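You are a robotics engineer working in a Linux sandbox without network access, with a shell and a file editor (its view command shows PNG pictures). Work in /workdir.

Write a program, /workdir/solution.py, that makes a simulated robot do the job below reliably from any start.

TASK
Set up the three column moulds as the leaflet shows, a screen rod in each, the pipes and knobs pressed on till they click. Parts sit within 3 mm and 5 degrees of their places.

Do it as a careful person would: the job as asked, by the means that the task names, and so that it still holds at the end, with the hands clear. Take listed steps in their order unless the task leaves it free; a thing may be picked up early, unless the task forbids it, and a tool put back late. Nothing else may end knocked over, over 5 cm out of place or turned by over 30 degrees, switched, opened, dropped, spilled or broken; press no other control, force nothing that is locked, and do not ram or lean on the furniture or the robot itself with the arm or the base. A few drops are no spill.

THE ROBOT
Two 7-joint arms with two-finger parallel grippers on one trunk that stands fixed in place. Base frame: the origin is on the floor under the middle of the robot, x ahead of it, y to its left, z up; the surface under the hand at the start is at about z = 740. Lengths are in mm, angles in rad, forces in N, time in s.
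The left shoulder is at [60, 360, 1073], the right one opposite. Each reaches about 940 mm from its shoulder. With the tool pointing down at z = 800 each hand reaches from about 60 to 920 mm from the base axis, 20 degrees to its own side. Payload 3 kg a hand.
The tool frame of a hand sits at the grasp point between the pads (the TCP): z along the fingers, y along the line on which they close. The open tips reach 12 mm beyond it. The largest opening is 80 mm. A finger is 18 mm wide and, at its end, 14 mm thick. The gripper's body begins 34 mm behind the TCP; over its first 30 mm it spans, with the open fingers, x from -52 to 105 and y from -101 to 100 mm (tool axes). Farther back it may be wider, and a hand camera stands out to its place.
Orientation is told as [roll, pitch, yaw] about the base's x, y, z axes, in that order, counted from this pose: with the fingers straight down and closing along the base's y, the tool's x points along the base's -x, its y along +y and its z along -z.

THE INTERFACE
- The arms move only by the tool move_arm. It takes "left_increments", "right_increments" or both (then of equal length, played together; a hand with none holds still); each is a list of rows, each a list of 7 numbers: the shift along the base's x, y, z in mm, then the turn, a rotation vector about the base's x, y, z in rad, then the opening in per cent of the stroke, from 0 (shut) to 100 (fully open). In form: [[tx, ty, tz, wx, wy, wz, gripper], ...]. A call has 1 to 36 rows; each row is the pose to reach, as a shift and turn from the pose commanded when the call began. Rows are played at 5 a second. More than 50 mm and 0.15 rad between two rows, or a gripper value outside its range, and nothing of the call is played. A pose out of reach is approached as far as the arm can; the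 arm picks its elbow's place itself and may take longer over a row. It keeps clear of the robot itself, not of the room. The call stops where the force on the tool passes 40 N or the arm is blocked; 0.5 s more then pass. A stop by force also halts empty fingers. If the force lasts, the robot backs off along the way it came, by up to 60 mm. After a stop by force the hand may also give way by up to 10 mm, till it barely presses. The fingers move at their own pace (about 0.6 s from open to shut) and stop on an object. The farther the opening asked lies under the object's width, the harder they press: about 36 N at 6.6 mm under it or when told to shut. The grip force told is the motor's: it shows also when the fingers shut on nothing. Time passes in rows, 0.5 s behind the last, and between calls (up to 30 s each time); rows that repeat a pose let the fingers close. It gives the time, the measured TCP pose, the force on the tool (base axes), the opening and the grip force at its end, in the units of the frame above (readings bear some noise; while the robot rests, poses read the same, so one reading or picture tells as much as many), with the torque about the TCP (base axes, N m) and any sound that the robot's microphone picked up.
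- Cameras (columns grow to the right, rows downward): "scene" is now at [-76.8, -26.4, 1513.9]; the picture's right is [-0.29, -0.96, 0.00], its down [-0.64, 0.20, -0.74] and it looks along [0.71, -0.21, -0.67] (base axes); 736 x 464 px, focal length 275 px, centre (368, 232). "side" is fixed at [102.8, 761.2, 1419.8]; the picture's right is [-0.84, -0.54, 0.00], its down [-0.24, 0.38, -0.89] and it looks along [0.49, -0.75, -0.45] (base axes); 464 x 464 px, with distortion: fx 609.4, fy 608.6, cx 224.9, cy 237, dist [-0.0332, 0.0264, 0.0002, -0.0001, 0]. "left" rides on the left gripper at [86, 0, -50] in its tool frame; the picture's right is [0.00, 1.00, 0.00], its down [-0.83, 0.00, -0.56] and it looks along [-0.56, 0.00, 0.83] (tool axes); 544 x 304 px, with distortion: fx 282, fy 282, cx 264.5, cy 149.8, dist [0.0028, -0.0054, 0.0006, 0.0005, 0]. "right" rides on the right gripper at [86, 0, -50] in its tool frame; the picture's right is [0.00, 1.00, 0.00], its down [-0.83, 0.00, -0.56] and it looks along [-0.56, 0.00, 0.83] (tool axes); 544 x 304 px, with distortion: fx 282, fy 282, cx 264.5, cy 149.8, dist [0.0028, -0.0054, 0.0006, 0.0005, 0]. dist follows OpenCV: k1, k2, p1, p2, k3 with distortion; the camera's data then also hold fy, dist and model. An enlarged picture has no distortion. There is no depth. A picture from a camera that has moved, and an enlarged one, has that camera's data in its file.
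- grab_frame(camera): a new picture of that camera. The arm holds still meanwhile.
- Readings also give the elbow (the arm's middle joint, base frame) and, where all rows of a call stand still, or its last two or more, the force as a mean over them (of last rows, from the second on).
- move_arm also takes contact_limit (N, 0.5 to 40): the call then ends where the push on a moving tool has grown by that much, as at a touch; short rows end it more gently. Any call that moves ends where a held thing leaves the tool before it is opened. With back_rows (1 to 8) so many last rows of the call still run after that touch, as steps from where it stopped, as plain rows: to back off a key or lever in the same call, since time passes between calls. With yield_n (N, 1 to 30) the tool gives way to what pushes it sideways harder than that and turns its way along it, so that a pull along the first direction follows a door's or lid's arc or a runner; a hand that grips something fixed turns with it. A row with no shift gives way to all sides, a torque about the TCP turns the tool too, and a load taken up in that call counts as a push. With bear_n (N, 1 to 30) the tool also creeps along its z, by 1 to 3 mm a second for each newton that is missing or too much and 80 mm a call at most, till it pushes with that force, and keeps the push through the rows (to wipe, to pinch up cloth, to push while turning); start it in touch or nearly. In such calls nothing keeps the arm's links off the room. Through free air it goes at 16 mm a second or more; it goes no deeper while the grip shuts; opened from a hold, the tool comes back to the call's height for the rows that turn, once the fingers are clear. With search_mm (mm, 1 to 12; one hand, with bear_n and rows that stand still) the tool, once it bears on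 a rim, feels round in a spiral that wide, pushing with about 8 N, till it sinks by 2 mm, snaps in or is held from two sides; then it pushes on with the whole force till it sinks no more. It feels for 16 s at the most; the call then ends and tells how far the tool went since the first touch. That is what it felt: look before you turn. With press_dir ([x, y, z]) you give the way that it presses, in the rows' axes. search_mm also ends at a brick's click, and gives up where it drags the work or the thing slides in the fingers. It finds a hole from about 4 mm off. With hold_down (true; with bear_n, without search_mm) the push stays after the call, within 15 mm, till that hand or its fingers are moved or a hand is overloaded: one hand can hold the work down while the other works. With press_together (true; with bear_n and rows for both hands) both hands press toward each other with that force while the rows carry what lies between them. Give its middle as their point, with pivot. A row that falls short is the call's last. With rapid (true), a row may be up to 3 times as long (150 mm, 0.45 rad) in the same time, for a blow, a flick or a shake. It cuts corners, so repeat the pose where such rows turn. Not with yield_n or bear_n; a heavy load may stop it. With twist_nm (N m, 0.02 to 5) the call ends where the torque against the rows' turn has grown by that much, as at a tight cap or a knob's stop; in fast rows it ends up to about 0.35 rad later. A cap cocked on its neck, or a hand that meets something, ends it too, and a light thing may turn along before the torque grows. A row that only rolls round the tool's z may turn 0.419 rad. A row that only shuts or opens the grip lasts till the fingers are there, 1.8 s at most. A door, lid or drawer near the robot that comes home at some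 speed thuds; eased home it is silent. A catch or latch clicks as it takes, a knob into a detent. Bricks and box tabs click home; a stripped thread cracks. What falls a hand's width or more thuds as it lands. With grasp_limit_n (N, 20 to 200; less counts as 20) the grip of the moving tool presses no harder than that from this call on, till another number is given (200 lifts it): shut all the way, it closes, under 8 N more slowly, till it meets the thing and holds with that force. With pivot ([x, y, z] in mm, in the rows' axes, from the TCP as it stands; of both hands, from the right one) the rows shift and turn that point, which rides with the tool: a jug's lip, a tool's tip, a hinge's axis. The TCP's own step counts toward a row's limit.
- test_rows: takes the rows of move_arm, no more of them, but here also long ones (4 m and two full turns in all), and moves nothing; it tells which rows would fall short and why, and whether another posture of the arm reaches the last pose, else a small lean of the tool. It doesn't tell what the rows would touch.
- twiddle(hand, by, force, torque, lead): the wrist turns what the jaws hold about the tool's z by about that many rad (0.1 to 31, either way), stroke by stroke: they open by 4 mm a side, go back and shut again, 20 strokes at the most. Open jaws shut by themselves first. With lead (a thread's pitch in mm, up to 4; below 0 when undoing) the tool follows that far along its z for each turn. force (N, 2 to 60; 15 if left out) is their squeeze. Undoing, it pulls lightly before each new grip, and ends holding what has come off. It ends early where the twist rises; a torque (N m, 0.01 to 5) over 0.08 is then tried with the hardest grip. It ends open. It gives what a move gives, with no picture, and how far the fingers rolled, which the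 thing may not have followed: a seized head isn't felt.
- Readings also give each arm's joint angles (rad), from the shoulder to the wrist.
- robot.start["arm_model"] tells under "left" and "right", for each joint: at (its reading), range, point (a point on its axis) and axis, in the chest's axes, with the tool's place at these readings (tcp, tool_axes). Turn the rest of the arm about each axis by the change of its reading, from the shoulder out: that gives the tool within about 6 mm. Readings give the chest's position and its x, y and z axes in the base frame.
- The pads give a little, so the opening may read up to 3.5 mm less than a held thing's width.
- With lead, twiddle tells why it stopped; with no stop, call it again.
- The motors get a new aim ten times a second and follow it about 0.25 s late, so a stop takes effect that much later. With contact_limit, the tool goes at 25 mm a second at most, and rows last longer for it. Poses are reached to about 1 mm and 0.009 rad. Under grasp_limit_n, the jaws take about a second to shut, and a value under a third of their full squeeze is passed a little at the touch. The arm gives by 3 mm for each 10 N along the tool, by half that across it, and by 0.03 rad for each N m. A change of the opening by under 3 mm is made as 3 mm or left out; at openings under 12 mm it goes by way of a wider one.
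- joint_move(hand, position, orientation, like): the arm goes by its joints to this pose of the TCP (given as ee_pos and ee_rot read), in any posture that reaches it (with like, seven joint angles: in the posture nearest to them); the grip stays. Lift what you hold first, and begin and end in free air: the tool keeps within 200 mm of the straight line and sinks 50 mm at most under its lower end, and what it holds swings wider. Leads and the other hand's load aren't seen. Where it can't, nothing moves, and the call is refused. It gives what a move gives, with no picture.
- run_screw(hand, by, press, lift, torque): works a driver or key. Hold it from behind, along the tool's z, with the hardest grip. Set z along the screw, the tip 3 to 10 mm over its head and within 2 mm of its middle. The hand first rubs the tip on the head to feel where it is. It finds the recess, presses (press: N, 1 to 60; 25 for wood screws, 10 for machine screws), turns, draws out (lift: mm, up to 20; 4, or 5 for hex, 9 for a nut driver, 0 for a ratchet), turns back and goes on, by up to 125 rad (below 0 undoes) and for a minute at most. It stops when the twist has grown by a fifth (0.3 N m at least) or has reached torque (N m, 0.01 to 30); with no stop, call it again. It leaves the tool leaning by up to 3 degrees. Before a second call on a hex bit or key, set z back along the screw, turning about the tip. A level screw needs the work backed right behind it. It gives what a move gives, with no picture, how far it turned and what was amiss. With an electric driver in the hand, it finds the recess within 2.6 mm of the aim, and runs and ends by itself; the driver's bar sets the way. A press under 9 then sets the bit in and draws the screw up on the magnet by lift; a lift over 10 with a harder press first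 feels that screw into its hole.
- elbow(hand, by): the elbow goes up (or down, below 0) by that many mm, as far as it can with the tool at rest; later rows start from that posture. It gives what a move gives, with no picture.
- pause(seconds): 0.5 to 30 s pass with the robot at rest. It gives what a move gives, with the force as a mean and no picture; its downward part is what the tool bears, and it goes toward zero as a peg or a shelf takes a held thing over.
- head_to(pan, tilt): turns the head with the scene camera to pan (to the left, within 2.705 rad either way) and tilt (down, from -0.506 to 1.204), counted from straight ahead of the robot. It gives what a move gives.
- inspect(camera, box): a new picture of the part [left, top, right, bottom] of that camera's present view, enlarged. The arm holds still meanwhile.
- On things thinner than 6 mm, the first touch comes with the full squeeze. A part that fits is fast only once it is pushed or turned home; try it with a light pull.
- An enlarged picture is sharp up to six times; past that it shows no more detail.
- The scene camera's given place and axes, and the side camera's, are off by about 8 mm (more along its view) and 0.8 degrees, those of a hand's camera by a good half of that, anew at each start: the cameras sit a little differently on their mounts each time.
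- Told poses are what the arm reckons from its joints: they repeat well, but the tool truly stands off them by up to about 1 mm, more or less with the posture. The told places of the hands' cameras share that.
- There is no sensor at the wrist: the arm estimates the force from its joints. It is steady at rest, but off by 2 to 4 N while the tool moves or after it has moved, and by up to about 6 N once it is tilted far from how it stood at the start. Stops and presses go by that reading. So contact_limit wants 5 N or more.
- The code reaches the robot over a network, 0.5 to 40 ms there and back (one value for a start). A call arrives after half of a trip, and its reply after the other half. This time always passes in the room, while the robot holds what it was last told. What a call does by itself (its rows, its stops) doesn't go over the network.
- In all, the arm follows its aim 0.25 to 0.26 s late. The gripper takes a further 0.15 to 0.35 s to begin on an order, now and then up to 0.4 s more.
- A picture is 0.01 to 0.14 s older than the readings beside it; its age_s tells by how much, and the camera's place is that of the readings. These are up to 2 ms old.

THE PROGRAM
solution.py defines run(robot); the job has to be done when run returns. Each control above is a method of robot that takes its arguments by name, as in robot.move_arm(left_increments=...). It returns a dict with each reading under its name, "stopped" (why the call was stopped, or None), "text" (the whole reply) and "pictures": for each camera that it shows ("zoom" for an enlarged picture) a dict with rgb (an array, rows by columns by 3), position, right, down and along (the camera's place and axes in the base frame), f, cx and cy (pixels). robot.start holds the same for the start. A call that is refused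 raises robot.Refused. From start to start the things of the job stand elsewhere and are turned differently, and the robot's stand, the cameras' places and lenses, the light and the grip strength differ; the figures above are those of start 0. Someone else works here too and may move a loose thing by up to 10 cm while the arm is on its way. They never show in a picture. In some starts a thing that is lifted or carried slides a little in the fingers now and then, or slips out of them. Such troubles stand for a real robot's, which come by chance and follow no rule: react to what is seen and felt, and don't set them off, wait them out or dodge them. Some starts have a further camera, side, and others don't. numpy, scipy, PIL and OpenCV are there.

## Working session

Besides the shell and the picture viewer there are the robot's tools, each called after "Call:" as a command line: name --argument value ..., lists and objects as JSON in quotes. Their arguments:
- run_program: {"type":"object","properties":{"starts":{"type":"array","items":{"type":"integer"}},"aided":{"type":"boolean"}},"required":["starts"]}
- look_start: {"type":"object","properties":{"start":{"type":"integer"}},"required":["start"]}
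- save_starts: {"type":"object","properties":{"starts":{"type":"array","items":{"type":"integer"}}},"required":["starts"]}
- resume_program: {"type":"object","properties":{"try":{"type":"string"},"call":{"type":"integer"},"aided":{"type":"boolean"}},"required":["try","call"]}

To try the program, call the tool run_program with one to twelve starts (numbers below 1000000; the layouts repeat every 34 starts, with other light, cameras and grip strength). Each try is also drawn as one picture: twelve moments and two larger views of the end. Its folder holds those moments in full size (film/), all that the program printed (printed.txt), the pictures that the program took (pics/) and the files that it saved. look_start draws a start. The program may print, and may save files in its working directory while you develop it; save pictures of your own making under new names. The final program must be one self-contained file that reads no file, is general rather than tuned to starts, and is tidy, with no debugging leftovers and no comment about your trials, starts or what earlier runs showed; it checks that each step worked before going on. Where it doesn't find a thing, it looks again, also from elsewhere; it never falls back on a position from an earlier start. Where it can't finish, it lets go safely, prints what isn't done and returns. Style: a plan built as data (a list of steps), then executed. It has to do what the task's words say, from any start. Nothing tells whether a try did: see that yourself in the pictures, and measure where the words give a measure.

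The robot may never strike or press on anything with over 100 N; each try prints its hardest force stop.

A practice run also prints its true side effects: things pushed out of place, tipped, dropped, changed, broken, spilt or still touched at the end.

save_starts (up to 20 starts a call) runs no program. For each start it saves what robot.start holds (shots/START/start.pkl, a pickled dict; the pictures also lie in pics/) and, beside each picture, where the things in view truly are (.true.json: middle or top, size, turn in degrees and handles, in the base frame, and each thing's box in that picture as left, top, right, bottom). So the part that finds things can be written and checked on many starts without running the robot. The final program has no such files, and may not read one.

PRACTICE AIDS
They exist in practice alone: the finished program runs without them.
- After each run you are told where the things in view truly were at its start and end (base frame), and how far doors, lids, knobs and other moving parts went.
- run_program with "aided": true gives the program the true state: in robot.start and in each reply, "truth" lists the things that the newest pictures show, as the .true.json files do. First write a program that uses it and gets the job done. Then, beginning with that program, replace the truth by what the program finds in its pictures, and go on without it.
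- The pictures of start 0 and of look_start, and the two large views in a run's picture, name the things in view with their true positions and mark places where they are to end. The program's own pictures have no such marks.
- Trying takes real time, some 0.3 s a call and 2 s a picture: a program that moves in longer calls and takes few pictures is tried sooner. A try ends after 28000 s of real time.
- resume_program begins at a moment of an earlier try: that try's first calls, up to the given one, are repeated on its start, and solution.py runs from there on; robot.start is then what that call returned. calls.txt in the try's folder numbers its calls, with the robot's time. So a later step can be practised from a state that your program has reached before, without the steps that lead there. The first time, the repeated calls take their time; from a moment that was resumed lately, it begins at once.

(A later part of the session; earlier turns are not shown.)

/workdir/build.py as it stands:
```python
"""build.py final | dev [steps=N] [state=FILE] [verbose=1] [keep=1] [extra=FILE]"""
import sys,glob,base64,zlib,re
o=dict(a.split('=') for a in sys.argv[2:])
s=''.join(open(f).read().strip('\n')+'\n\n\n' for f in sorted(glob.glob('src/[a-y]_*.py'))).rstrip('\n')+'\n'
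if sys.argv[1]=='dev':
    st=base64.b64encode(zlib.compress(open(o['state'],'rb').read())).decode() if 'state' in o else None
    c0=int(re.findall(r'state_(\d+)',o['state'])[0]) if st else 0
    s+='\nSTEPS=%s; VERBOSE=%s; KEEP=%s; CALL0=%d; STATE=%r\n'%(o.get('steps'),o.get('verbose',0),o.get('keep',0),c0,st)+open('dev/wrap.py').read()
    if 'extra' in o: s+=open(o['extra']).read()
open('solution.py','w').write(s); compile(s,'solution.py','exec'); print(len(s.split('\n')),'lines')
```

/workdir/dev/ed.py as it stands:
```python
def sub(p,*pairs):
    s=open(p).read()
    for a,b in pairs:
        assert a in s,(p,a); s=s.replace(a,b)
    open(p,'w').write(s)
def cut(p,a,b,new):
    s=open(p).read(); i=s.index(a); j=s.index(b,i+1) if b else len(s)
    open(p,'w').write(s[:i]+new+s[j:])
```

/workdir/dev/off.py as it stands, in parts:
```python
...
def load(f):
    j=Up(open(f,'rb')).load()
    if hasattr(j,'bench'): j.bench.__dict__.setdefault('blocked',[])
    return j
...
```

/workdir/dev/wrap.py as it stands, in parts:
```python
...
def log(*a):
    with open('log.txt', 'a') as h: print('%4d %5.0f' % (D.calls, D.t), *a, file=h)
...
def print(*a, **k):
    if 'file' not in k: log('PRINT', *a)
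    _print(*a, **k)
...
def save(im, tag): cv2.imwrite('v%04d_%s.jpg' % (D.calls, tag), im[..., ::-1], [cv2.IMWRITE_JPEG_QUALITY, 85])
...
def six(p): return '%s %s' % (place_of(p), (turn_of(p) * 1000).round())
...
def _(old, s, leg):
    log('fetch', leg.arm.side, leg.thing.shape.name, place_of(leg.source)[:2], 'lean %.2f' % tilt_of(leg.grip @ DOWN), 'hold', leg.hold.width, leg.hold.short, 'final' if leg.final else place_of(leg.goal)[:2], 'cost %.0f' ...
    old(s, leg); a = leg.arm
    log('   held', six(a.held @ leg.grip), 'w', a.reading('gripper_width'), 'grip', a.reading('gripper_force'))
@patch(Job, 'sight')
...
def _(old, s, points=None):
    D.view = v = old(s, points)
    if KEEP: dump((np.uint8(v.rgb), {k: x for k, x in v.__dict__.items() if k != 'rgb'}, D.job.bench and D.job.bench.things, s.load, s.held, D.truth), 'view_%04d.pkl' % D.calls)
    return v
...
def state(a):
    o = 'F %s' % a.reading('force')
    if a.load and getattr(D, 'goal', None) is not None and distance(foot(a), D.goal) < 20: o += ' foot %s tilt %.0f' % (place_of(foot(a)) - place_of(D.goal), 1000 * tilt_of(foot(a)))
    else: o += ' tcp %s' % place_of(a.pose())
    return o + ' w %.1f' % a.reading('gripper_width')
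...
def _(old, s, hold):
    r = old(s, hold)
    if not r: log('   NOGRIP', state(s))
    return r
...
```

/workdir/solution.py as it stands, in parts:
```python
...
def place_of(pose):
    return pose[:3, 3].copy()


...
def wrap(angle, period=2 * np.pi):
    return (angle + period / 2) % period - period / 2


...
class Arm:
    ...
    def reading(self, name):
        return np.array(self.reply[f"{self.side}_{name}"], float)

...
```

Call:
run_program --starts '[20,21,22,23,24,25,26,27,28,29]' --aided false

```text
start 20: the program ran to its end; ended at 545 s after 371 calls; force stops 0; side effects: none; picture: runs/032_start20/film.png
truly, at the start (base frame, mm): foot bung middle [655.0, -13.0, 757.0], turned -69.0 degrees; flower screen rod middle [626.0, -433.0, 811.0], turned -83.0 degrees; guide lid middle [612.0, -648.0, 750.0], turned -114.0 degrees; foot bung middle [750.0, 2.0, 757.0], turned -88.0 degrees; flower screen rod middle [714.0, -520.0, 811.0], turned -91.0 degrees; guide lid middle [726.0, -619.0, 750.0], turned -105.0 degrees; foot bung middle [853.0, 34.0, 757.0], turned -95.0 degrees; flower screen rod middle [846.0, -486.0, 811.0], turned -82.0 degrees; guide lid middle [842.0, -620.0, 750.0], turned -83.0 degrees; pipe yoke middle [741.0, -287.0, 745.0], turned -88.0 degrees; mould pipe middle [630.0, -190.0, 795.0], turned 3.0 degrees; pull knob middle [658.0, -347.0, 751.0], turned 13.0 degrees; mould pipe middle [666.0, -97.0, 795.0], turned 20.0 degrees; pull knob middle [653.0, -249.0, 751.0], turned 2.0 degrees; mould pipe middle [835.0, -106.0, 795.0], turned 27.0 degrees; pull knob middle [592.0, -355.0, 751.0], turned -22.0 degrees
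truly, at the end (base frame, mm): foot bung middle [825.0, -309.0, 765.0], turned 169.0 degrees; flower screen rod middle [824.0, -229.0, 853.0], turned -68.0 degrees; guide lid middle [824.0, -230.0, 882.0], turned -53.0 degrees; foot bung middle [825.0, -230.0, 765.0], turned -126.0 degrees; flower screen rod middle [824.0, -309.0, 853.0], turned -75.0 degrees; guide lid middle [824.0, -309.0, 882.0], turned -39.0 degrees; foot bung middle [825.0, -389.0, 765.0], turned -126.0 degrees; flower screen rod middle [824.0, -389.0, 853.0], turned -29.0 degrees; guide lid middle [825.0, -389.0, 882.0], turned -100.0 degrees; pipe yoke middle [825.0, -310.0, 835.0], turned -90.0 degrees; mould pipe middle [825.0, -309.0, 825.0], turned 45.0 degrees; pull knob middle [824.0, -389.0, 923.0], turned 9.0 degrees; mould pipe middle [825.0, -230.0, 825.0], turned 53.0 degrees; pull knob middle [824.0, -309.0, 923.0], turned -6.0 degrees; mould pipe middle [825.0, -389.0, 825.0], turned 27.0 degrees; pull knob middle [824.0, -229.0, 923.0], turned -13.0 degrees
Trying again, as the lid left the fingers.

start 21: the program ran to its end; ended at 534 s after 358 calls; force stops 0; side effects: none; picture: runs/032_start21/film.png
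truly, at the start (base frame, mm): foot bung middle [633.0, 10.0, 757.0], turned -70.0 degrees; flower screen rod middle [609.0, -478.0, 811.0], turned -81.0 degrees; guide lid middle [621.0, -585.0, 750.0], turned -90.0 degrees; foot bung middle [746.0, -23.0, 757.0], turned -82.0 degrees; flower screen rod middle [765.0, -519.0, 811.0], turned -88.0 degrees; guide lid middle [705.0, -595.0, 750.0], turned -73.0 degrees; foot bung middle [873.0, 8.0, 757.0], turned -68.0 degrees; flower screen rod middle [873.0, -474.0, 811.0], turned -100.0 degrees; guide lid middle [878.0, -633.0, 750.0], turned -78.0 degrees; pipe yoke middle [692.0, -315.0, 745.0], turned -94.0 degrees; mould pipe middle [617.0, -101.0, 795.0], turned -24.0 degrees; pull knob middle [610.0, -187.0, 751.0], turned 9.0 degrees; mould pipe middle [711.0, -104.0, 795.0], turned 9.0 degrees; pull knob middle [597.0, -301.0, 751.0], turned 6.0 degrees; mould pipe middle [823.0, -120.0, 795.0], turned 24.0 degrees; pull knob middle [603.0, -375.0, 751.0], turned 5.0 degrees
truly, at the end (base frame, mm): foot bung middle [825.0, -230.0, 765.0], turned 49.0 degrees; flower screen rod middle [824.0, -230.0, 853.0], turned -60.0 degrees; guide lid middle [825.0, -230.0, 882.0], turned -36.0 degrees; foot bung middle [825.0, -310.0, 765.0], turned 35.0 degrees; flower screen rod middle [824.0, -310.0, 853.0], turned -87.0 degrees; guide lid middle [824.0, -310.0, 882.0], turned -19.0 degrees; foot bung middle [825.0, -389.0, 765.0], turned -116.0 degrees; flower screen rod middle [824.0, -389.0, 853.0], turned -79.0 degrees; guide lid middle [825.0, -389.0, 882.0], turned -105.0 degrees; pipe yoke middle [825.0, -310.0, 835.0], turned -90.0 degrees; mould pipe middle [825.0, -230.0, 825.0], turned -11.0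 degrees; pull knob middle [824.0, -230.0, 923.0], turned 1.0 degrees; mould pipe middle [825.0, -310.0, 825.0], turned 42.0 degrees; pull knob middle [824.0, -389.0, 923.0], turned 1.0 degrees; mould pipe middle [825.0, -389.0, 825.0], turned 14.0 degrees; pull knob middle [824.0, -310.0, 923.0], turned 41.0 degrees
Trying again, as the bung left the fingers.

start 22: the program ran to its end; ended at 595 s after 404 calls; force stops 0; side effects: none; picture: runs/032_start22/film.png
truly, at the start (base frame, mm): foot bung middle [621.0, -26.0, 757.0], turned -99.0 degrees; flower screen rod middle [627.0, -487.0, 811.0], turned -100.0 degrees; guide lid middle [640.0, -639.0, 750.0], turned -64.0 degrees; foot bung middle [743.0, 7.0, 757.0], turned -89.0 degrees; flower screen rod middle [718.0, -544.0, 811.0], turned -85.0 degrees; guide lid middle [745.0, -650.0, 750.0], turned -122.0 degrees; foot bung middle [870.0, 40.0, 757.0], turned -102.0 degrees; flower screen rod middle [834.0, -558.0, 811.0], turned -62.0 degrees; guide lid middle [872.0, -651.0, 750.0], turned -70.0 degrees; pipe yoke middle [741.0, -316.0, 745.0], turned -82.0 degrees; mould pipe middle [615.0, -147.0, 795.0], turned 2.0 degrees; pull knob middle [594.0, -204.0, 751.0], turned 27.0 degrees; mould pipe middle [742.0, -125.0, 795.0], turned -1.0 degrees; pull knob middle [662.0, -429.0, 751.0], turned -3.0 degrees; mould pipe middle [855.0, -80.0, 795.0], turned 15.0 degrees; pull knob middle [614.0, -410.0, 751.0], turned -4.0 degrees
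truly, at the end (base frame, mm): foot bung middle [825.0, -231.0, 765.0], turned 29.0 degrees; flower screen rod middle [826.0, -232.0, 853.0], turned -71.0 degrees; guide lid middle [826.0, -231.0, 882.0], turned -7.0 degrees; foot bung middle [825.0, -310.0, 765.0], turned -126.0 degrees; flower screen rod middle [825.0, -311.0, 853.0], turned -60.0 degrees; guide lid middle [825.0, -310.0, 882.0], turned -63.0 degrees; foot bung middle [825.0, -389.0, 765.0], turned -171.0 degrees; flower screen rod middle [825.0, -389.0, 853.0], turned -48.0 degrees; guide lid middle [825.0, -389.0, 882.0], turned -92.0 degrees; pipe yoke middle [825.0, -310.0, 835.0], turned -90.0 degrees; mould pipe middle [825.0, -231.0, 825.0], turned 32.0 degrees; pull knob middle [826.0, -232.0, 923.0], turned 19.0 degrees; mould pipe middle [825.0, -389.0, 825.0], turned -61.0 degrees; pull knob middle [825.0, -311.0, 923.0], turned 18.0 degrees; mould pipe middle [825.0, -310.0, 825.0], turned -61.0 degrees; pull knob middle [825.0, -389.0, 923.0], turned -1.0 degrees
Trying again, as the bung left the fingers.
Trying again, as the pipe left the fingers.

start 23: the program ran to its end; ended at 573 s after 390 calls; force stops 0; side effects: none; picture: runs/032_start23/film.png
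truly, at the start (base frame, mm): foot bung middle [602.0, 13.0, 757.0], turned -89.0 degrees; flower screen rod middle [611.0, -505.0, 811.0], turned -97.0 degrees; guide lid middle [642.0, -651.0, 750.0], turned -124.0 degrees; foot bung middle [720.0, -18.0, 757.0], turned -90.0 degrees; flower screen rod middle [694.0, -524.0, 811.0], turned -73.0 degrees; guide lid middle [758.0, -649.0, 750.0], turned -91.0 degrees; foot bung middle [856.0, 30.0, 757.0], turned -112.0 degrees; flower screen rod middle [771.0, -561.0, 811.0], turned -74.0 degrees; guide lid middle [854.0, -636.0, 750.0], turned -76.0 degrees; pipe yoke middle [746.0, -339.0, 745.0], turned -91.0 degrees; mould pipe middle [642.0, -86.0, 795.0], turned 6.0 degrees; pull knob middle [630.0, -262.0, 751.0], turned 25.0 degrees; mould pipe middle [720.0, -105.0, 795.0], turned -5.0 degrees; pull knob middle [680.0, -382.0, 751.0], turned 30.0 degrees; mould pipe middle [864.0, -78.0, 795.0], turned 19.0 degrees; pull knob middle [656.0, -314.0, 751.0], turned 12.0 degrees
truly, at the end (base frame, mm): foot bung middle [825.0, -230.0, 765.0], turned -7.0 degrees; flower screen rod middle [824.0, -231.0, 853.0], turned -74.0 degrees; guide lid middle [825.0, -231.0, 882.0], turned -70.0 degrees; foot bung middle [825.0, -310.0, 765.0], turned 80.0 degrees; flower screen rod middle [824.0, -311.0, 853.0], turned -51.0 degrees; guide lid middle [825.0, -311.0, 882.0], turned -33.0 degrees; foot bung middle [825.0, -389.0, 765.0], turned -159.0 degrees; flower screen rod middle [825.0, -389.0, 853.0], turned -60.0 degrees; guide lid middle [826.0, -389.0, 882.0], turned -87.0 degrees; pipe yoke middle [826.0, -310.0, 835.0], turned -90.0 degrees; mould pipe middle [825.0, -310.0, 825.0], turned 39.0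 degrees; pull knob middle [825.0, -389.0, 923.0], turned 16.0 degrees; mould pipe middle [825.0, -230.0, 825.0], turned 35.0 degrees; pull knob middle [824.0, -231.0, 923.0], turned 69.0 degrees; mould pipe middle [825.0, -389.0, 825.0], turned 44.0 degrees; pull knob middle [824.0, -311.0, 923.0], turned 42.0 degrees
Trying again, as a part is not where it was.
Trying again, as the lid left the fingers.

start 24: the program ran to its end; ended at 559 s after 376 calls; force stops 0; side effects: none; picture: runs/032_start24/film.png
truly, at the start (base frame, mm): foot bung middle [623.0, -14.0, 757.0], turned -107.0 degrees; flower screen rod middle [633.0, -536.0, 811.0], turned -102.0 degrees; guide lid middle [627.0, -616.0, 750.0], turned -107.0 degrees; foot bung middle [751.0, -15.0, 757.0], turned -107.0 degrees; flower screen rod middle [657.0, -441.0, 811.0], turned -61.0 degrees; guide lid middle [728.0, -594.0, 750.0], turned -109.0 degrees; foot bung middle [865.0, 15.0, 757.0], turned -84.0 degrees; flower screen rod middle [822.0, -512.0, 811.0], turned -84.0 degrees; guide lid middle [826.0, -593.0, 750.0], turned -81.0 degrees; pipe yoke middle [740.0, -331.0, 745.0], turned -88.0 degrees; mould pipe middle [616.0, -153.0, 795.0], turned -5.0 degrees; pull knob middle [612.0, -252.0, 751.0], turned 38.0 degrees; mould pipe middle [748.0, -119.0, 795.0], turned -1.0 degrees; pull knob middle [589.0, -329.0, 751.0], turned 21.0 degrees; mould pipe middle [879.0, -91.0, 795.0], turned 15.0 degrees; pull knob middle [657.0, -300.0, 751.0], turned -32.0 degrees
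truly, at the end (base frame, mm): foot bung middle [825.0, -231.0, 765.0], turned -122.0 degrees; flower screen rod middle [824.0, -311.0, 853.0], turned -86.0 degrees; guide lid middle [825.0, -231.0, 882.0], turned -49.0 degrees; foot bung middle [825.0, -310.0, 765.0], turned 152.0 degrees; flower screen rod middle [825.0, -231.0, 853.0], turned -76.0 degrees; guide lid middle [825.0, -311.0, 882.0], turned -60.0 degrees; foot bung middle [825.0, -389.0, 765.0], turned -92.0 degrees; flower screen rod middle [825.0, -390.0, 853.0], turned -46.0 degrees; guide lid middle [825.0, -390.0, 882.0], turned -109.0 degrees; pipe yoke middle [826.0, -310.0, 835.0], turned -90.0 degrees; mould pipe middle [825.0, -231.0, 825.0], turned 32.0 degrees; pull knob middle [824.0, -311.0, 923.0], turned 33.0 degrees; mould pipe middle [825.0, -310.0, 825.0], turned 63.0 degrees; pull knob middle [825.0, -390.0, 923.0], turned 18.0 degrees; mould pipe middle [825.0, -389.0, 825.0], turned 44.0 degrees; pull knob middle [825.0, -231.0, 923.0], turned -14.0 degrees
Trying again, as a part is not where it was.

start 25: the program ran to its end; ended at 543 s after 365 calls; force stops 0; side effects: none; picture: runs/032_start25/film.png
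truly, at the start (base frame, mm): foot bung middle [605.0, -20.0, 757.0], turned -89.0 degrees; flower screen rod middle [635.0, -455.0, 811.0], turned -97.0 degrees; guide lid middle [621.0, -605.0, 750.0], turned -90.0 degrees; foot bung middle [711.0, -25.0, 757.0], turned -103.0 degrees; flower screen rod middle [765.0, -535.0, 811.0], turned -103.0 degrees; guide lid middle [732.0, -632.0, 750.0], turned -67.0 degrees; foot bung middle [801.0, 8.0, 757.0], turned -72.0 degrees; flower screen rod middle [830.0, -485.0, 811.0], turned -88.0 degrees; guide lid middle [896.0, -652.0, 750.0], turned -78.0 degrees; pipe yoke middle [723.0, -339.0, 745.0], turned -83.0 degrees; mould pipe middle [651.0, -117.0, 795.0], turned 30.0 degrees; pull knob middle [633.0, -233.0, 751.0], turned 19.0 degrees; mould pipe middle [750.0, -115.0, 795.0], turned -7.0 degrees; pull knob middle [588.0, -298.0, 751.0], turned -3.0 degrees; mould pipe middle [874.0, -119.0, 795.0], turned -20.0 degrees; pull knob middle [632.0, -296.0, 751.0], turned -21.0 degrees
truly, at the end (base frame, mm): foot bung middle [825.0, -231.0, 765.0], turned -22.0 degrees; flower screen rod middle [824.0, -231.0, 853.0], turned -82.0 degrees; guide lid middle [824.0, -231.0, 882.0], turned -36.0 degrees; foot bung middle [825.0, -310.0, 765.0], turned -112.0 degrees; flower screen rod middle [824.0, -309.0, 853.0], turned -94.0 degrees; guide lid middle [824.0, -309.0, 882.0], turned -10.0 degrees; foot bung middle [825.0, -390.0, 765.0], turned 140.0 degrees; flower screen rod middle [824.0, -390.0, 853.0], turned -13.0 degrees; guide lid middle [825.0, -390.0, 882.0], turned -142.0 degrees; pipe yoke middle [824.0, -310.0, 835.0], turned -90.0 degrees; mould pipe middle [825.0, -231.0, 825.0], turned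 61.0 degrees; pull knob middle [824.0, -309.0, 923.0], turned -32.0 degrees; mould pipe middle [825.0, -310.0, 825.0], turned 57.0 degrees; pull knob middle [824.0, -231.0, 923.0], turned -2.0 degrees; mould pipe middle [825.0, -390.0, 825.0], turned 12.0 degrees; pull knob middle [824.0, -390.0, 923.0], turned -24.0 degrees
Trying again, as a part is not where it was.

start 26: the program ran to its end; ended at 835 s after 605 calls; force stops 0; side effects: none; picture: runs/032_start26/film.png
truly, at the start (base frame, mm): foot bung middle [606.0, 1.0, 757.0], turned -111.0 degrees; flower screen rod middle [671.0, -515.0, 811.0], turned -87.0 degrees; guide lid middle [643.0, -654.0, 750.0], turned -105.0 degrees; foot bung middle [748.0, 7.0, 757.0], turned -81.0 degrees; flower screen rod middle [751.0, -527.0, 811.0], turned -104.0 degrees; guide lid middle [734.0, -628.0, 750.0], turned -55.0 degrees; foot bung middle [869.0, -22.0, 757.0], turned -82.0 degrees; flower screen rod middle [818.0, -523.0, 811.0], turned -93.0 degrees; guide lid middle [830.0, -649.0, 750.0], turned -101.0 degrees; pipe yoke middle [712.0, -319.0, 745.0], turned -77.0 degrees; mould pipe middle [649.0, -79.0, 795.0], turned 11.0 degrees; pull knob middle [598.0, -221.0, 751.0], turned 6.0 degrees; mould pipe middle [744.0, -109.0, 795.0], turned -13.0 degrees; pull knob middle [587.0, -318.0, 751.0], turned 5.0 degrees; mould pipe middle [859.0, -128.0, 795.0], turned -6.0 degrees; pull knob middle [616.0, -437.0, 751.0], turned -3.0 degrees
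truly, at the end (base frame, mm): foot bung middle [825.0, -230.0, 765.0], turned -42.0 degrees; flower screen rod middle [825.0, -230.0, 853.0], turned -65.0 degrees; guide lid middle [825.0, -230.0, 882.0], turned -47.0 degrees; foot bung middle [825.0, -311.0, 765.0], turned 33.0 degrees; flower screen rod middle [826.0, -311.0, 853.0], turned -74.0 degrees; guide lid middle [826.0, -311.0, 882.0], turned 0.0 degrees; foot bung middle [825.0, -389.0, 765.0], turned -173.0 degrees; flower screen rod middle [824.0, -389.0, 853.0], turned -57.0 degrees; guide lid middle [830.0, -649.0, 750.0], turned -101.0 degrees; pipe yoke middle [824.0, -310.0, 835.0], turned -90.0 degrees; mould pipe middle [825.0, -311.0, 825.0], turned 29.0 degrees; pull knob middle [598.0, -221.0, 751.0], turned 6.0 degrees; mould pipe middle [825.0, -230.0, 825.0], turned 8.0 degrees; pull knob middle [587.0, -318.0, 751.0], turned 5.0 degrees; mould pipe middle [825.0, -389.0, 825.0], turned -89.0 degrees; pull knob middle [616.0, -437.0, 751.0], turned -3.0 degrees
Trying again, as a part is not where it was.
Trying again, as the fingers missed the lid.
Trying again, as the fingers missed the lid.
Trying again, as the fingers missed the lid.
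Trying again, as the fingers missed the lid.
Trying again, as the fingers missed the lid.
Trying again, as the fingers missed the lid.
Trying again, as the fingers missed the lid.
Trying again, as the fingers missed the lid.
Trying again, as the fingers missed the lid.
Trying again, as the fingers missed the lid.
Trying again, as the fingers missed the lid.
Trying again, as the fingers missed the lid.
Trying again, as the fingers missed the lid.
Trying again, as the fingers missed the lid.
Giving up, as the lid could not be put in its place.
Not done: the lid at -80 mm along the base.
Not done: the knob at +80 mm along the base.
Not done: the knob at +0 mm along the base.
Not done: the knob at -80 mm along the base.

start 27: the program ran to its end; ended at 240 s after 163 calls; force stops 0; side effects: none; picture: runs/032_start27/film.png
truly, at the start (base frame, mm): foot bung middle [627.0, -13.0, 757.0], turned -102.0 degrees; flower screen rod middle [666.0, -531.0, 811.0], turned -101.0 degrees; guide lid middle [632.0, -625.0, 750.0], turned -108.0 degrees; foot bung middle [743.0, 19.0, 757.0], turned -71.0 degrees; flower screen rod middle [754.0, -556.0, 811.0], turned -103.0 degrees; guide lid middle [728.0, -640.0, 750.0], turned -67.0 degrees; foot bung middle [843.0, -2.0, 757.0], turned -91.0 degrees; flower screen rod middle [841.0, -567.0, 811.0], turned -99.0 degrees; guide lid middle [816.0, -640.0, 750.0], turned -101.0 degrees; pipe yoke middle [726.0, -339.0, 745.0], turned -74.0 degrees; mould pipe middle [644.0, -116.0, 795.0], turned -23.0 degrees; pull knob middle [740.0, -160.0, 751.0], turned -7.0 degrees; mould pipe middle [727.0, -85.0, 795.0], turned 10.0 degrees; pull knob middle [607.0, -315.0, 751.0], turned -8.0 degrees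; mould pipe middle [894.0, -189.0, 795.0], turned 4.0 degrees; pull knob middle [591.0, -396.0, 751.0], turned -22.0 degrees
truly, at the end (base frame, mm): foot bung middle [824.0, -230.0, 765.0], turned 20.0 degrees; flower screen rod middle [666.0, -531.0, 811.0], turned -101.0 degrees; guide lid middle [632.0, -625.0, 750.0], turned -108.0 degrees; foot bung middle [824.0, -310.0, 765.0], turned -145.0 degrees; flower screen rod middle [754.0, -556.0, 811.0], turned -103.0 degrees; guide lid middle [728.0, -640.0, 750.0], turned -67.0 degrees; foot bung middle [824.0, -389.0, 765.0], turned 156.0 degrees; flower screen rod middle [841.0, -567.0, 811.0], turned -99.0 degrees; guide lid middle [816.0, -640.0, 750.0], turned -101.0 degrees; pipe yoke middle [726.0, -340.0, 745.0], turned -74.0 degrees; mould pipe middle [824.0, -310.0, 825.0], turned 102.0 degrees; pull knob middle [764.0, -144.0, 751.0], turned -10.0 degrees; mould pipe middle [824.0, -230.0, 825.0], turned 40.0 degrees; pull knob middle [607.0, -315.0, 751.0], turned -8.0 degrees; mould pipe middle [894.0, -189.0, 795.0], turned 4.0 degrees; pull knob middle [591.0, -396.0, 751.0], turned -22.0 degrees
Trying again, as the pipe left the fingers.
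Giving up, as no pipe was found within reach.
Not done: the pipe at -80 mm along the base.
Not done: the yoke at +0 mm along the base.
Not done: the rod at +80 mm along the base.
Not done: the rod at +0 mm along the base.
Not done: the rod at -80 mm along the base.
Not done: the lid at +80 mm along the base.
Not done: the lid at +0 mm along the base.
Not done: the lid at -80 mm along the base.
Not done: the knob at +80 mm along the base.
Not done: the knob at +0 mm along the base.
Not done: the knob at -80 mm along the base.

start 28: the program ran to its end; ended at 136 s after 77 calls; force stops 0; side effects: none; picture: runs/032_start28/film.png
truly, at the start (base frame, mm): foot bung middle [650.0, -11.0, 757.0], turned -100.0 degrees; flower screen rod middle [608.0, -485.0, 811.0], turned -65.0 degrees; guide lid middle [737.0, -702.0, 750.0], turned -65.0 degrees; foot bung middle [739.0, -4.0, 757.0], turned -90.0 degrees; flower screen rod middle [759.0, -519.0, 811.0], turned -72.0 degrees; guide lid middle [708.0, -598.0, 750.0], turned -87.0 degrees; foot bung middle [866.0, -14.0, 757.0], turned -81.0 degrees; flower screen rod middle [850.0, -528.0, 811.0], turned -110.0 degrees; guide lid middle [836.0, -623.0, 750.0], turned -85.0 degrees; pipe yoke middle [715.0, -329.0, 745.0], turned -82.0 degrees; mould pipe middle [610.0, -182.0, 795.0], turned -23.0 degrees; pull knob middle [577.0, -243.0, 751.0], turned 1.0 degrees; mould pipe middle [718.0, -115.0, 795.0], turned -6.0 degrees; pull knob middle [621.0, -244.0, 751.0], turned -17.0 degrees; mould pipe middle [792.0, -126.0, 795.0], turned -3.0 degrees; pull knob middle [598.0, -341.0, 751.0], turned 3.0 degrees
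truly, at the end (base frame, mm): foot bung middle [825.0, -230.0, 765.0], turned -72.0 degrees; flower screen rod middle [608.0, -485.0, 811.0], turned -65.0 degrees; guide lid middle [737.0, -702.0, 750.0], turned -65.0 degrees; foot bung middle [825.0, -310.0, 765.0], turned -107.0 degrees; flower screen rod middle [759.0, -519.0, 811.0], turned -72.0 degrees; guide lid middle [708.0, -598.0, 750.0], turned -87.0 degrees; foot bung middle [866.0, -14.0, 757.0], turned -81.0 degrees; flower screen rod middle [850.0, -528.0, 811.0], turned -110.0 degrees; guide lid middle [836.0, -623.0, 750.0], turned -85.0 degrees; pipe yoke middle [715.0, -329.0, 745.0], turned -82.0 degrees; mould pipe middle [610.0, -182.0, 795.0], turned -23.0 degrees; pull knob middle [577.0, -243.0, 751.0], turned 1.0 degrees; mould pipe middle [718.0, -115.0, 795.0], turned -6.0 degrees; pull knob middle [621.0, -244.0, 751.0], turned -17.0 degrees; mould pipe middle [792.0, -126.0, 795.0], turned -3.0 degrees; pull knob middle [598.0, -341.0, 751.0], turned 3.0 degrees
Giving up, as no bung was found within reach.
Not done: the bung at -80 mm along the base.
Not done: the pipe at +80 mm along the base.
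Not done: the pipe at +0 mm along the base.
Not done: the pipe at -80 mm along the base.
Not done: the yoke at +0 mm along the base.
Not done: the rod at +80 mm along the base.
Not done: the rod at +0 mm along the base.
Not done: the rod at -80 mm along the base.
Not done: the lid at +80 mm along the base.
Not done: the lid at +0 mm along the base.
Not done: the lid at -80 mm along the base.
Not done: the knob at +80 mm along the base.
Not done: the knob at +0 mm along the base.
Not done: the knob at -80 mm along the base.

start 29: the program ran to its end; ended at 548 s after 367 calls; force stops 0; side effects: none; picture: runs/032_start29/film.png
truly, at the start (base frame, mm): foot bung middle [642.0, -9.0, 757.0], turned -119.0 degrees; flower screen rod middle [644.0, -460.0, 811.0], turned -91.0 degrees; guide lid middle [635.0, -617.0, 750.0], turned -104.0 degrees; foot bung middle [733.0, 18.0, 757.0], turned -94.0 degrees; flower screen rod middle [718.0, -515.0, 811.0], turned -77.0 degrees; guide lid middle [750.0, -654.0, 750.0], turned -98.0 degrees; foot bung middle [864.0, -6.0, 757.0], turned -112.0 degrees; flower screen rod middle [787.0, -534.0, 811.0], turned -83.0 degrees; guide lid middle [830.0, -610.0, 750.0], turned -90.0 degrees; pipe yoke middle [736.0, -320.0, 745.0], turned -85.0 degrees; mould pipe middle [611.0, -112.0, 795.0], turned 8.0 degrees; pull knob middle [615.0, -182.0, 751.0], turned 17.0 degrees; mould pipe middle [726.0, -81.0, 795.0], turned -4.0 degrees; pull knob middle [631.0, -247.0, 751.0], turned 6.0 degrees; mould pipe middle [818.0, -111.0, 795.0], turned 29.0 degrees; pull knob middle [590.0, -363.0, 751.0], turned -10.0 degrees
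truly, at the end (base frame, mm): foot bung middle [825.0, -231.0, 765.0], turned -4.0 degrees; flower screen rod middle [825.0, -230.0, 853.0], turned -77.0 degrees; guide lid middle [824.0, -230.0, 882.0], turned -44.0 degrees; foot bung middle [825.0, -310.0, 765.0], turned 19.0 degrees; flower screen rod middle [825.0, -309.0, 853.0], turned -62.0 degrees; guide lid middle [825.0, -389.0, 882.0], turned -113.0 degrees; foot bung middle [825.0, -390.0, 765.0], turned 166.0 degrees; flower screen rod middle [825.0, -390.0, 853.0], turned -98.0 degrees; guide lid middle [826.0, -310.0, 882.0], turned -43.0 degrees; pipe yoke middle [824.0, -310.0, 835.0], turned -90.0 degrees; mould pipe middle [825.0, -231.0, 825.0], turned 33.0 degrees; pull knob middle [825.0, -390.0, 923.0], turned -6.0 degrees; mould pipe middle [825.0, -310.0, 825.0], turned 34.0 degrees; pull knob middle [825.0, -309.0, 923.0], turned 43.0 degrees; mould pipe middle [825.0, -390.0, 825.0], turned 12.0 degrees; pull knob middle [825.0, -230.0, 923.0], turned -7.0 degrees
```

View /workdir/runs/032_start26/film.png

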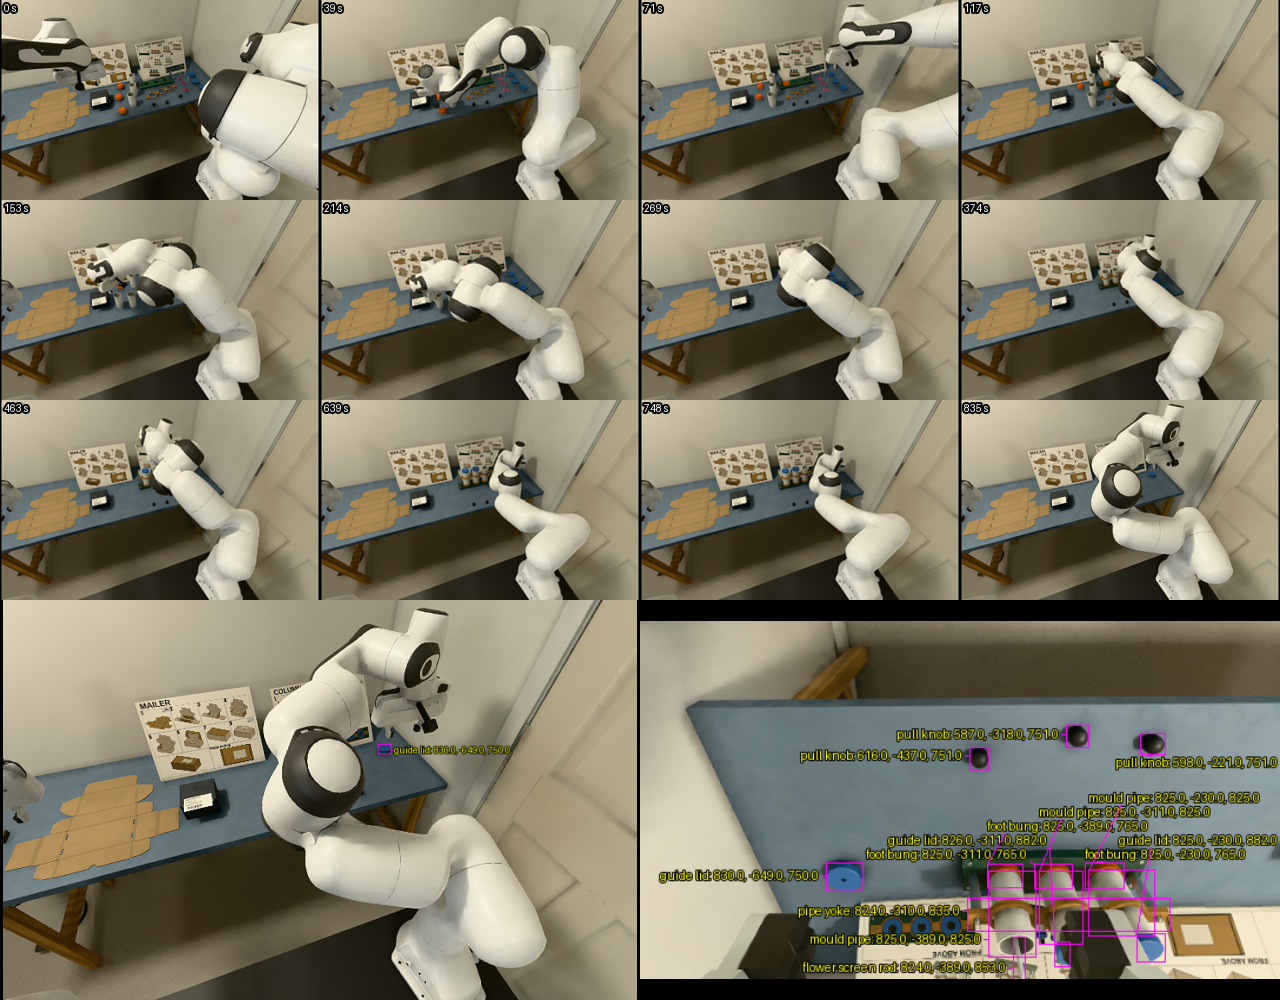

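```bash
cd /workdir && python - <<'E'
import json,glob,os
for f in sorted(glob.glob('runs/032_start26/pics/*.json'),key=lambda f:int(os.path.basename(f).split('_')[0])):
    j=json.load(open(f)); n=os.path.basename(f)[:-5]
    if int(n.split('_')[0])>0: print(n,[round(x) for x in j['position']],end='; ')
E
```

```text
004_right [504, -320, 1110]; 006_zoom [701, -326, 1010]; 009_zoom [754, -434, 1021]; 011_zoom [609, -326, 948]; 014_zoom [754, -218, 1020]; 016_right [661, -566, 1090]; 018_right [491, -586, 1110]; 021_right [491, -325, 1110]; 023_right [491, -66, 1110]; 025_right [541, 115, 1100]; 028_right [631, -96, 1100]; 031_right [508, 15, 919]; 033_right [508, 14, 818]; 040_zoom [775, -317, 830]; 049_zoom [774, -316, 918]; 053_left [516, 102, 1100]; 055_left [636, 114, 1051]; 058_left [778, 76, 975]; 060_left [777, 78, 875]; 064_right [490, -66, 1109]; 067_zoom [534, 51, 990]; 069_zoom [550, -74, 990]; 071_zoom [651, -149, 989]; 075_right [665, 91, 960]; 077_right [665, 90, 860]; 084_zoom [757, -363, 870]; 093_zoom [758, -363, 959]; 096_right [662, -135, 960]; 098_right [665, -143, 936]; 104_zoom [603, -45, 936]; 113_right [774, -163, 946]; 115_right [774, -164, 922]; 121_zoom [555, -376, 923]; 130_right [801, -94, 906]; 133_right [801, -94, 806]; 139_zoom [754, -320, 816]; 147_zoom [756, -321, 905]; 151_right [604, -44, 960]; 153_right [613, -54, 936]; 159_zoom [773, -299, 964]; 174_zoom [774, -298, 962]; 176_right [574, -118, 960]; 178_right [579, -128, 936]; 184_zoom [782, -385, 964]; 198_zoom [782, -387, 961]; 200_right [563, -364, 960]; 202_right [562, -374, 936]; 208_zoom [783, -317, 964]; 223_zoom [782, -316, 962]; 226_right [619, -300, 960]; 228_right [619, -300, 836]; 234_zoom [586, -240, 838]; 241_right [672, -367, 960]; 243_right [673, -366, 836]; 248_zoom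 [825, -397, 970]; 258_zoom [824, -397, 960]; 260_right [588, -493, 960]; 266_zoom [741, -242, 1095]; 274_zoom [740, -242, 1006]; 276_right [680, -485, 960]; 282_zoom [739, -311, 1094]; 290_zoom [739, -312, 1005]; 294_right [750, -475, 960]; 300_zoom [739, -390, 1094]; 310_zoom [737, -389, 1005]; 313_right [552, -619, 932]; 315_right [554, -618, 818]; 320_zoom [746, -290, 995]; 329_zoom [748, -288, 948]; 332_right [640, -605, 933]; 334_right [641, -602, 819]; 340_zoom [747, -370, 995]; 348_zoom [749, -372, 946]; 351_right [744, -608, 933]; 353_right [739, -609, 819]; 362_right [661, -566, 1090]; 365_zoom [768, -501, 990]; 368_zoom [680, -593, 990]; 374_right [741, -613, 933]; 376_right [739, -610, 818]; 385_right [661, -566, 1090]; 388_zoom [767, -501, 990]; 391_zoom [680, -593, 990]; 397_right [741, -611, 932]; 399_right [739, -609, 819]; 407_right [662, -566, 1091]; 411_zoom [767, -502, 991]; 414_zoom [680, -594, 991]; 420_right [739, -614, 932]; 422_right [740, -611, 826]; 430_right [661, -566, 1090]; 433_zoom [766, -501, 991]; 437_zoom [680, -592, 990]; 443_right [741, -612, 933]; 445_right [740, -608, 818]; 453_right [660, -566, 1090]; 456_zoom [766, -502, 989]; 459_zoom [680, -593, 990]; 466_right [740, -614, 932]; 468_right [740, -611, 826]; 476_right [660, -566, 1090]; 479_zoom [767, -501, 990]; 482_zoom [680, -593, 990]; 488_right [740, -613, 933]; 491_right [740, -611, 827]; 499_right [661, -566, 1090]; 502_zoom [767, -501, 990]; 505_zoom [680, -593, 990]; 511_right [738, -618, 933]; 513_right [738, -616, 844]; 522_right [661, -566, 1090]; 525_zoom [766, -502, 989]; 528_zoom [680, -593, 989]; 534_right [740, -613, 933]; 536_right [740, -610, 827]; 544_right [661, -566, 1090]; 547_zoom [767, -502, 990]; 551_zoom [679, -594, 990]; 557_right [740, -612, 932]; 559_right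 [740, -608, 819]; 567_right [660, -566, 1090]; 570_zoom [766, -502, 990]; 573_zoom [679, -593, 990]; 579_right [741, -612, 933]; 581_right [740, -609, 818]; 590_right [660, -567, 1090]; 593_zoom [766, -502, 990]; 596_zoom [679, -594, 990]; 602_right [740, -614, 932]; 604_right [739, -610, 818]; 612_right [661, -566, 1090]; 615_zoom [767, -502, 990]; 619_zoom [680, -593, 990]; 625_right [740, -613, 932]; 627_right [739, -611, 827]; 635_right [661, -566, 1091]; 638_zoom [766, -501, 990]; 641_zoom [680, -592, 990]; 647_right [740, -614, 933]; 649_right [739, -611, 827]; 
```

```bash
cd /workdir && sed -n 322,362p runs/032_start26/calls.txt | cut -c1-200 | paste -sd' ' ; python -c "
from PIL import Image
ims=[Image.open('runs/032_start26/pics/%s.png'%n).rotate(180) for n in ('334_right','353_right','365_zoom','376_right')]
o=Image.new('RGB',(1088,614))
for k,i in enumerate(ims): o.paste(i,(544*(k%2),307*(k//2)))
o.save('/tmp/a.png')"; ls runs/032_start26/film; cat runs/032_start26/pics/353_right.json
```

```text
322 492.7 s elbow 323 495.2 s move_arm 324 495.2 s inspect 325 496.0 s elbow 326 498.1 s move_arm 327 498.1 s inspect 328 499.1 s elbow 329 500.6 s move_arm 330 501.3 s move_arm 331 503.0 s elbow 332 504.7 s move_arm 333 504.7 s grab_frame 334 507.0 s move_arm 335 507.0 s grab_frame 336 507.7 s move_arm 337 509.0 s move_arm 338 509.7 s move_arm 339 511.6 s move_arm 340 513.7 s move_arm 341 514.5 s elbow 342 517.8 s move_arm 343 517.8 s grab_frame 344 519.6 s elbow 345 522.2 s move_arm 346 522.2 s inspect 347 523.0 s elbow 348 525.1 s move_arm 349 525.1 s inspect 350 526.0 s elbow 351 527.7 s move_arm 352 528.4 s move_arm 353 530.0 s elbow 354 531.7 s move_arm 355 531.7 s grab_frame 356 534.0 s move_arm 357 534.0 s grab_frame 358 534.7 s move_arm 359 536.0 s move_arm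 360 536.7 s move_arm 361 538.6 s move_arm 362 540.3 s move_arm
00_0s.png
01_39s.png
02_71s.png
03_117s.png
04_153s.png
05_214s.png
06_269s.png
07_374s.png
08_463s.png
09_639s.png
10_748s.png
11_835s.png
{"position": [739.4, -609.1, 818.6], "right": [0.3983, 0.9173, -0.0032], "down": [0.5532, -0.2376, 0.7984], "along": [0.7316, -0.3197, -0.6021], "f": 282.0, "cx": 264.5, "cy": 149.8, "fy": 282.0, "dist": [0.0028, -0.0054, 0.0006, 0.0005, 0], "model": "radial", "age_s": 0.043}
```

View /tmp/a.png

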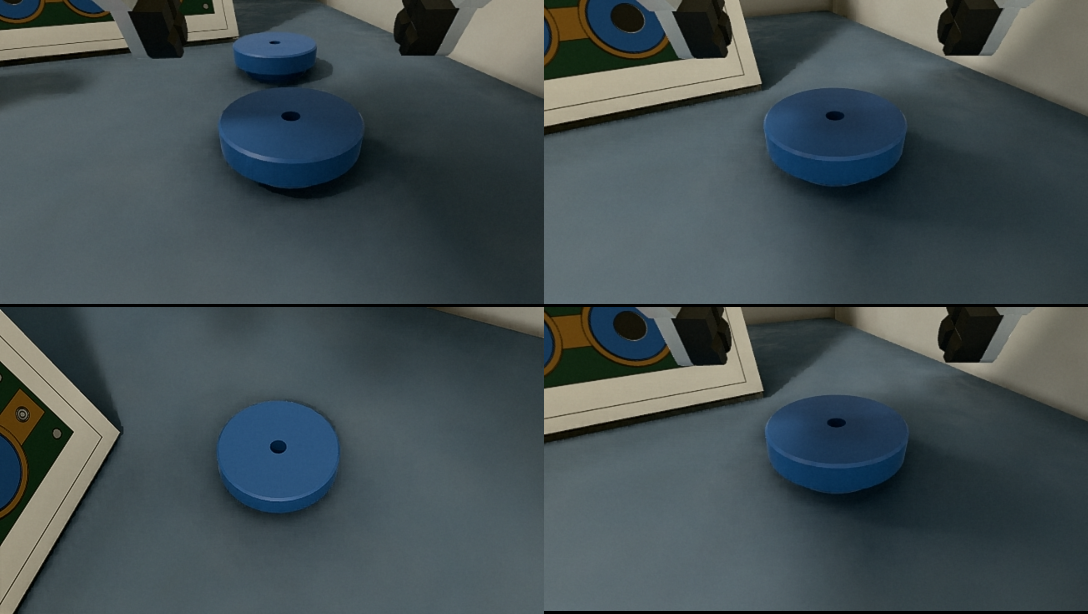

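```bash
cd /workdir && cp solution.py final_032.py && python - <<'E'
import sys; sys.path.insert(0,'dev')
from ed import *
sub('dev/wrap.py',("if not r: log('   NOGRIP', state(s))","if not r: log('   NOGRIP', state(s), 'aim', place_of(s.aim), 'q', s.reading('joint angles'))"),
("log('   held', six(a.held @ leg.grip), 'w', a.reading('gripper_width'), 'grip', a.reading('gripper_force'))","log('   held', six(a.held @ leg.grip), 'w', a.reading('gripper_width'), 'grip', a.reading('gripper_force'), 'q', a.reading('joint angles'))"),
("D.view = v = old(s, points)","D.view = v = old(s, points)\n    if VERBOSE: log('      look q', s.reading('joint angles'))"))
E
python build.py dev verbose=1
```

```text
1931 lines
```

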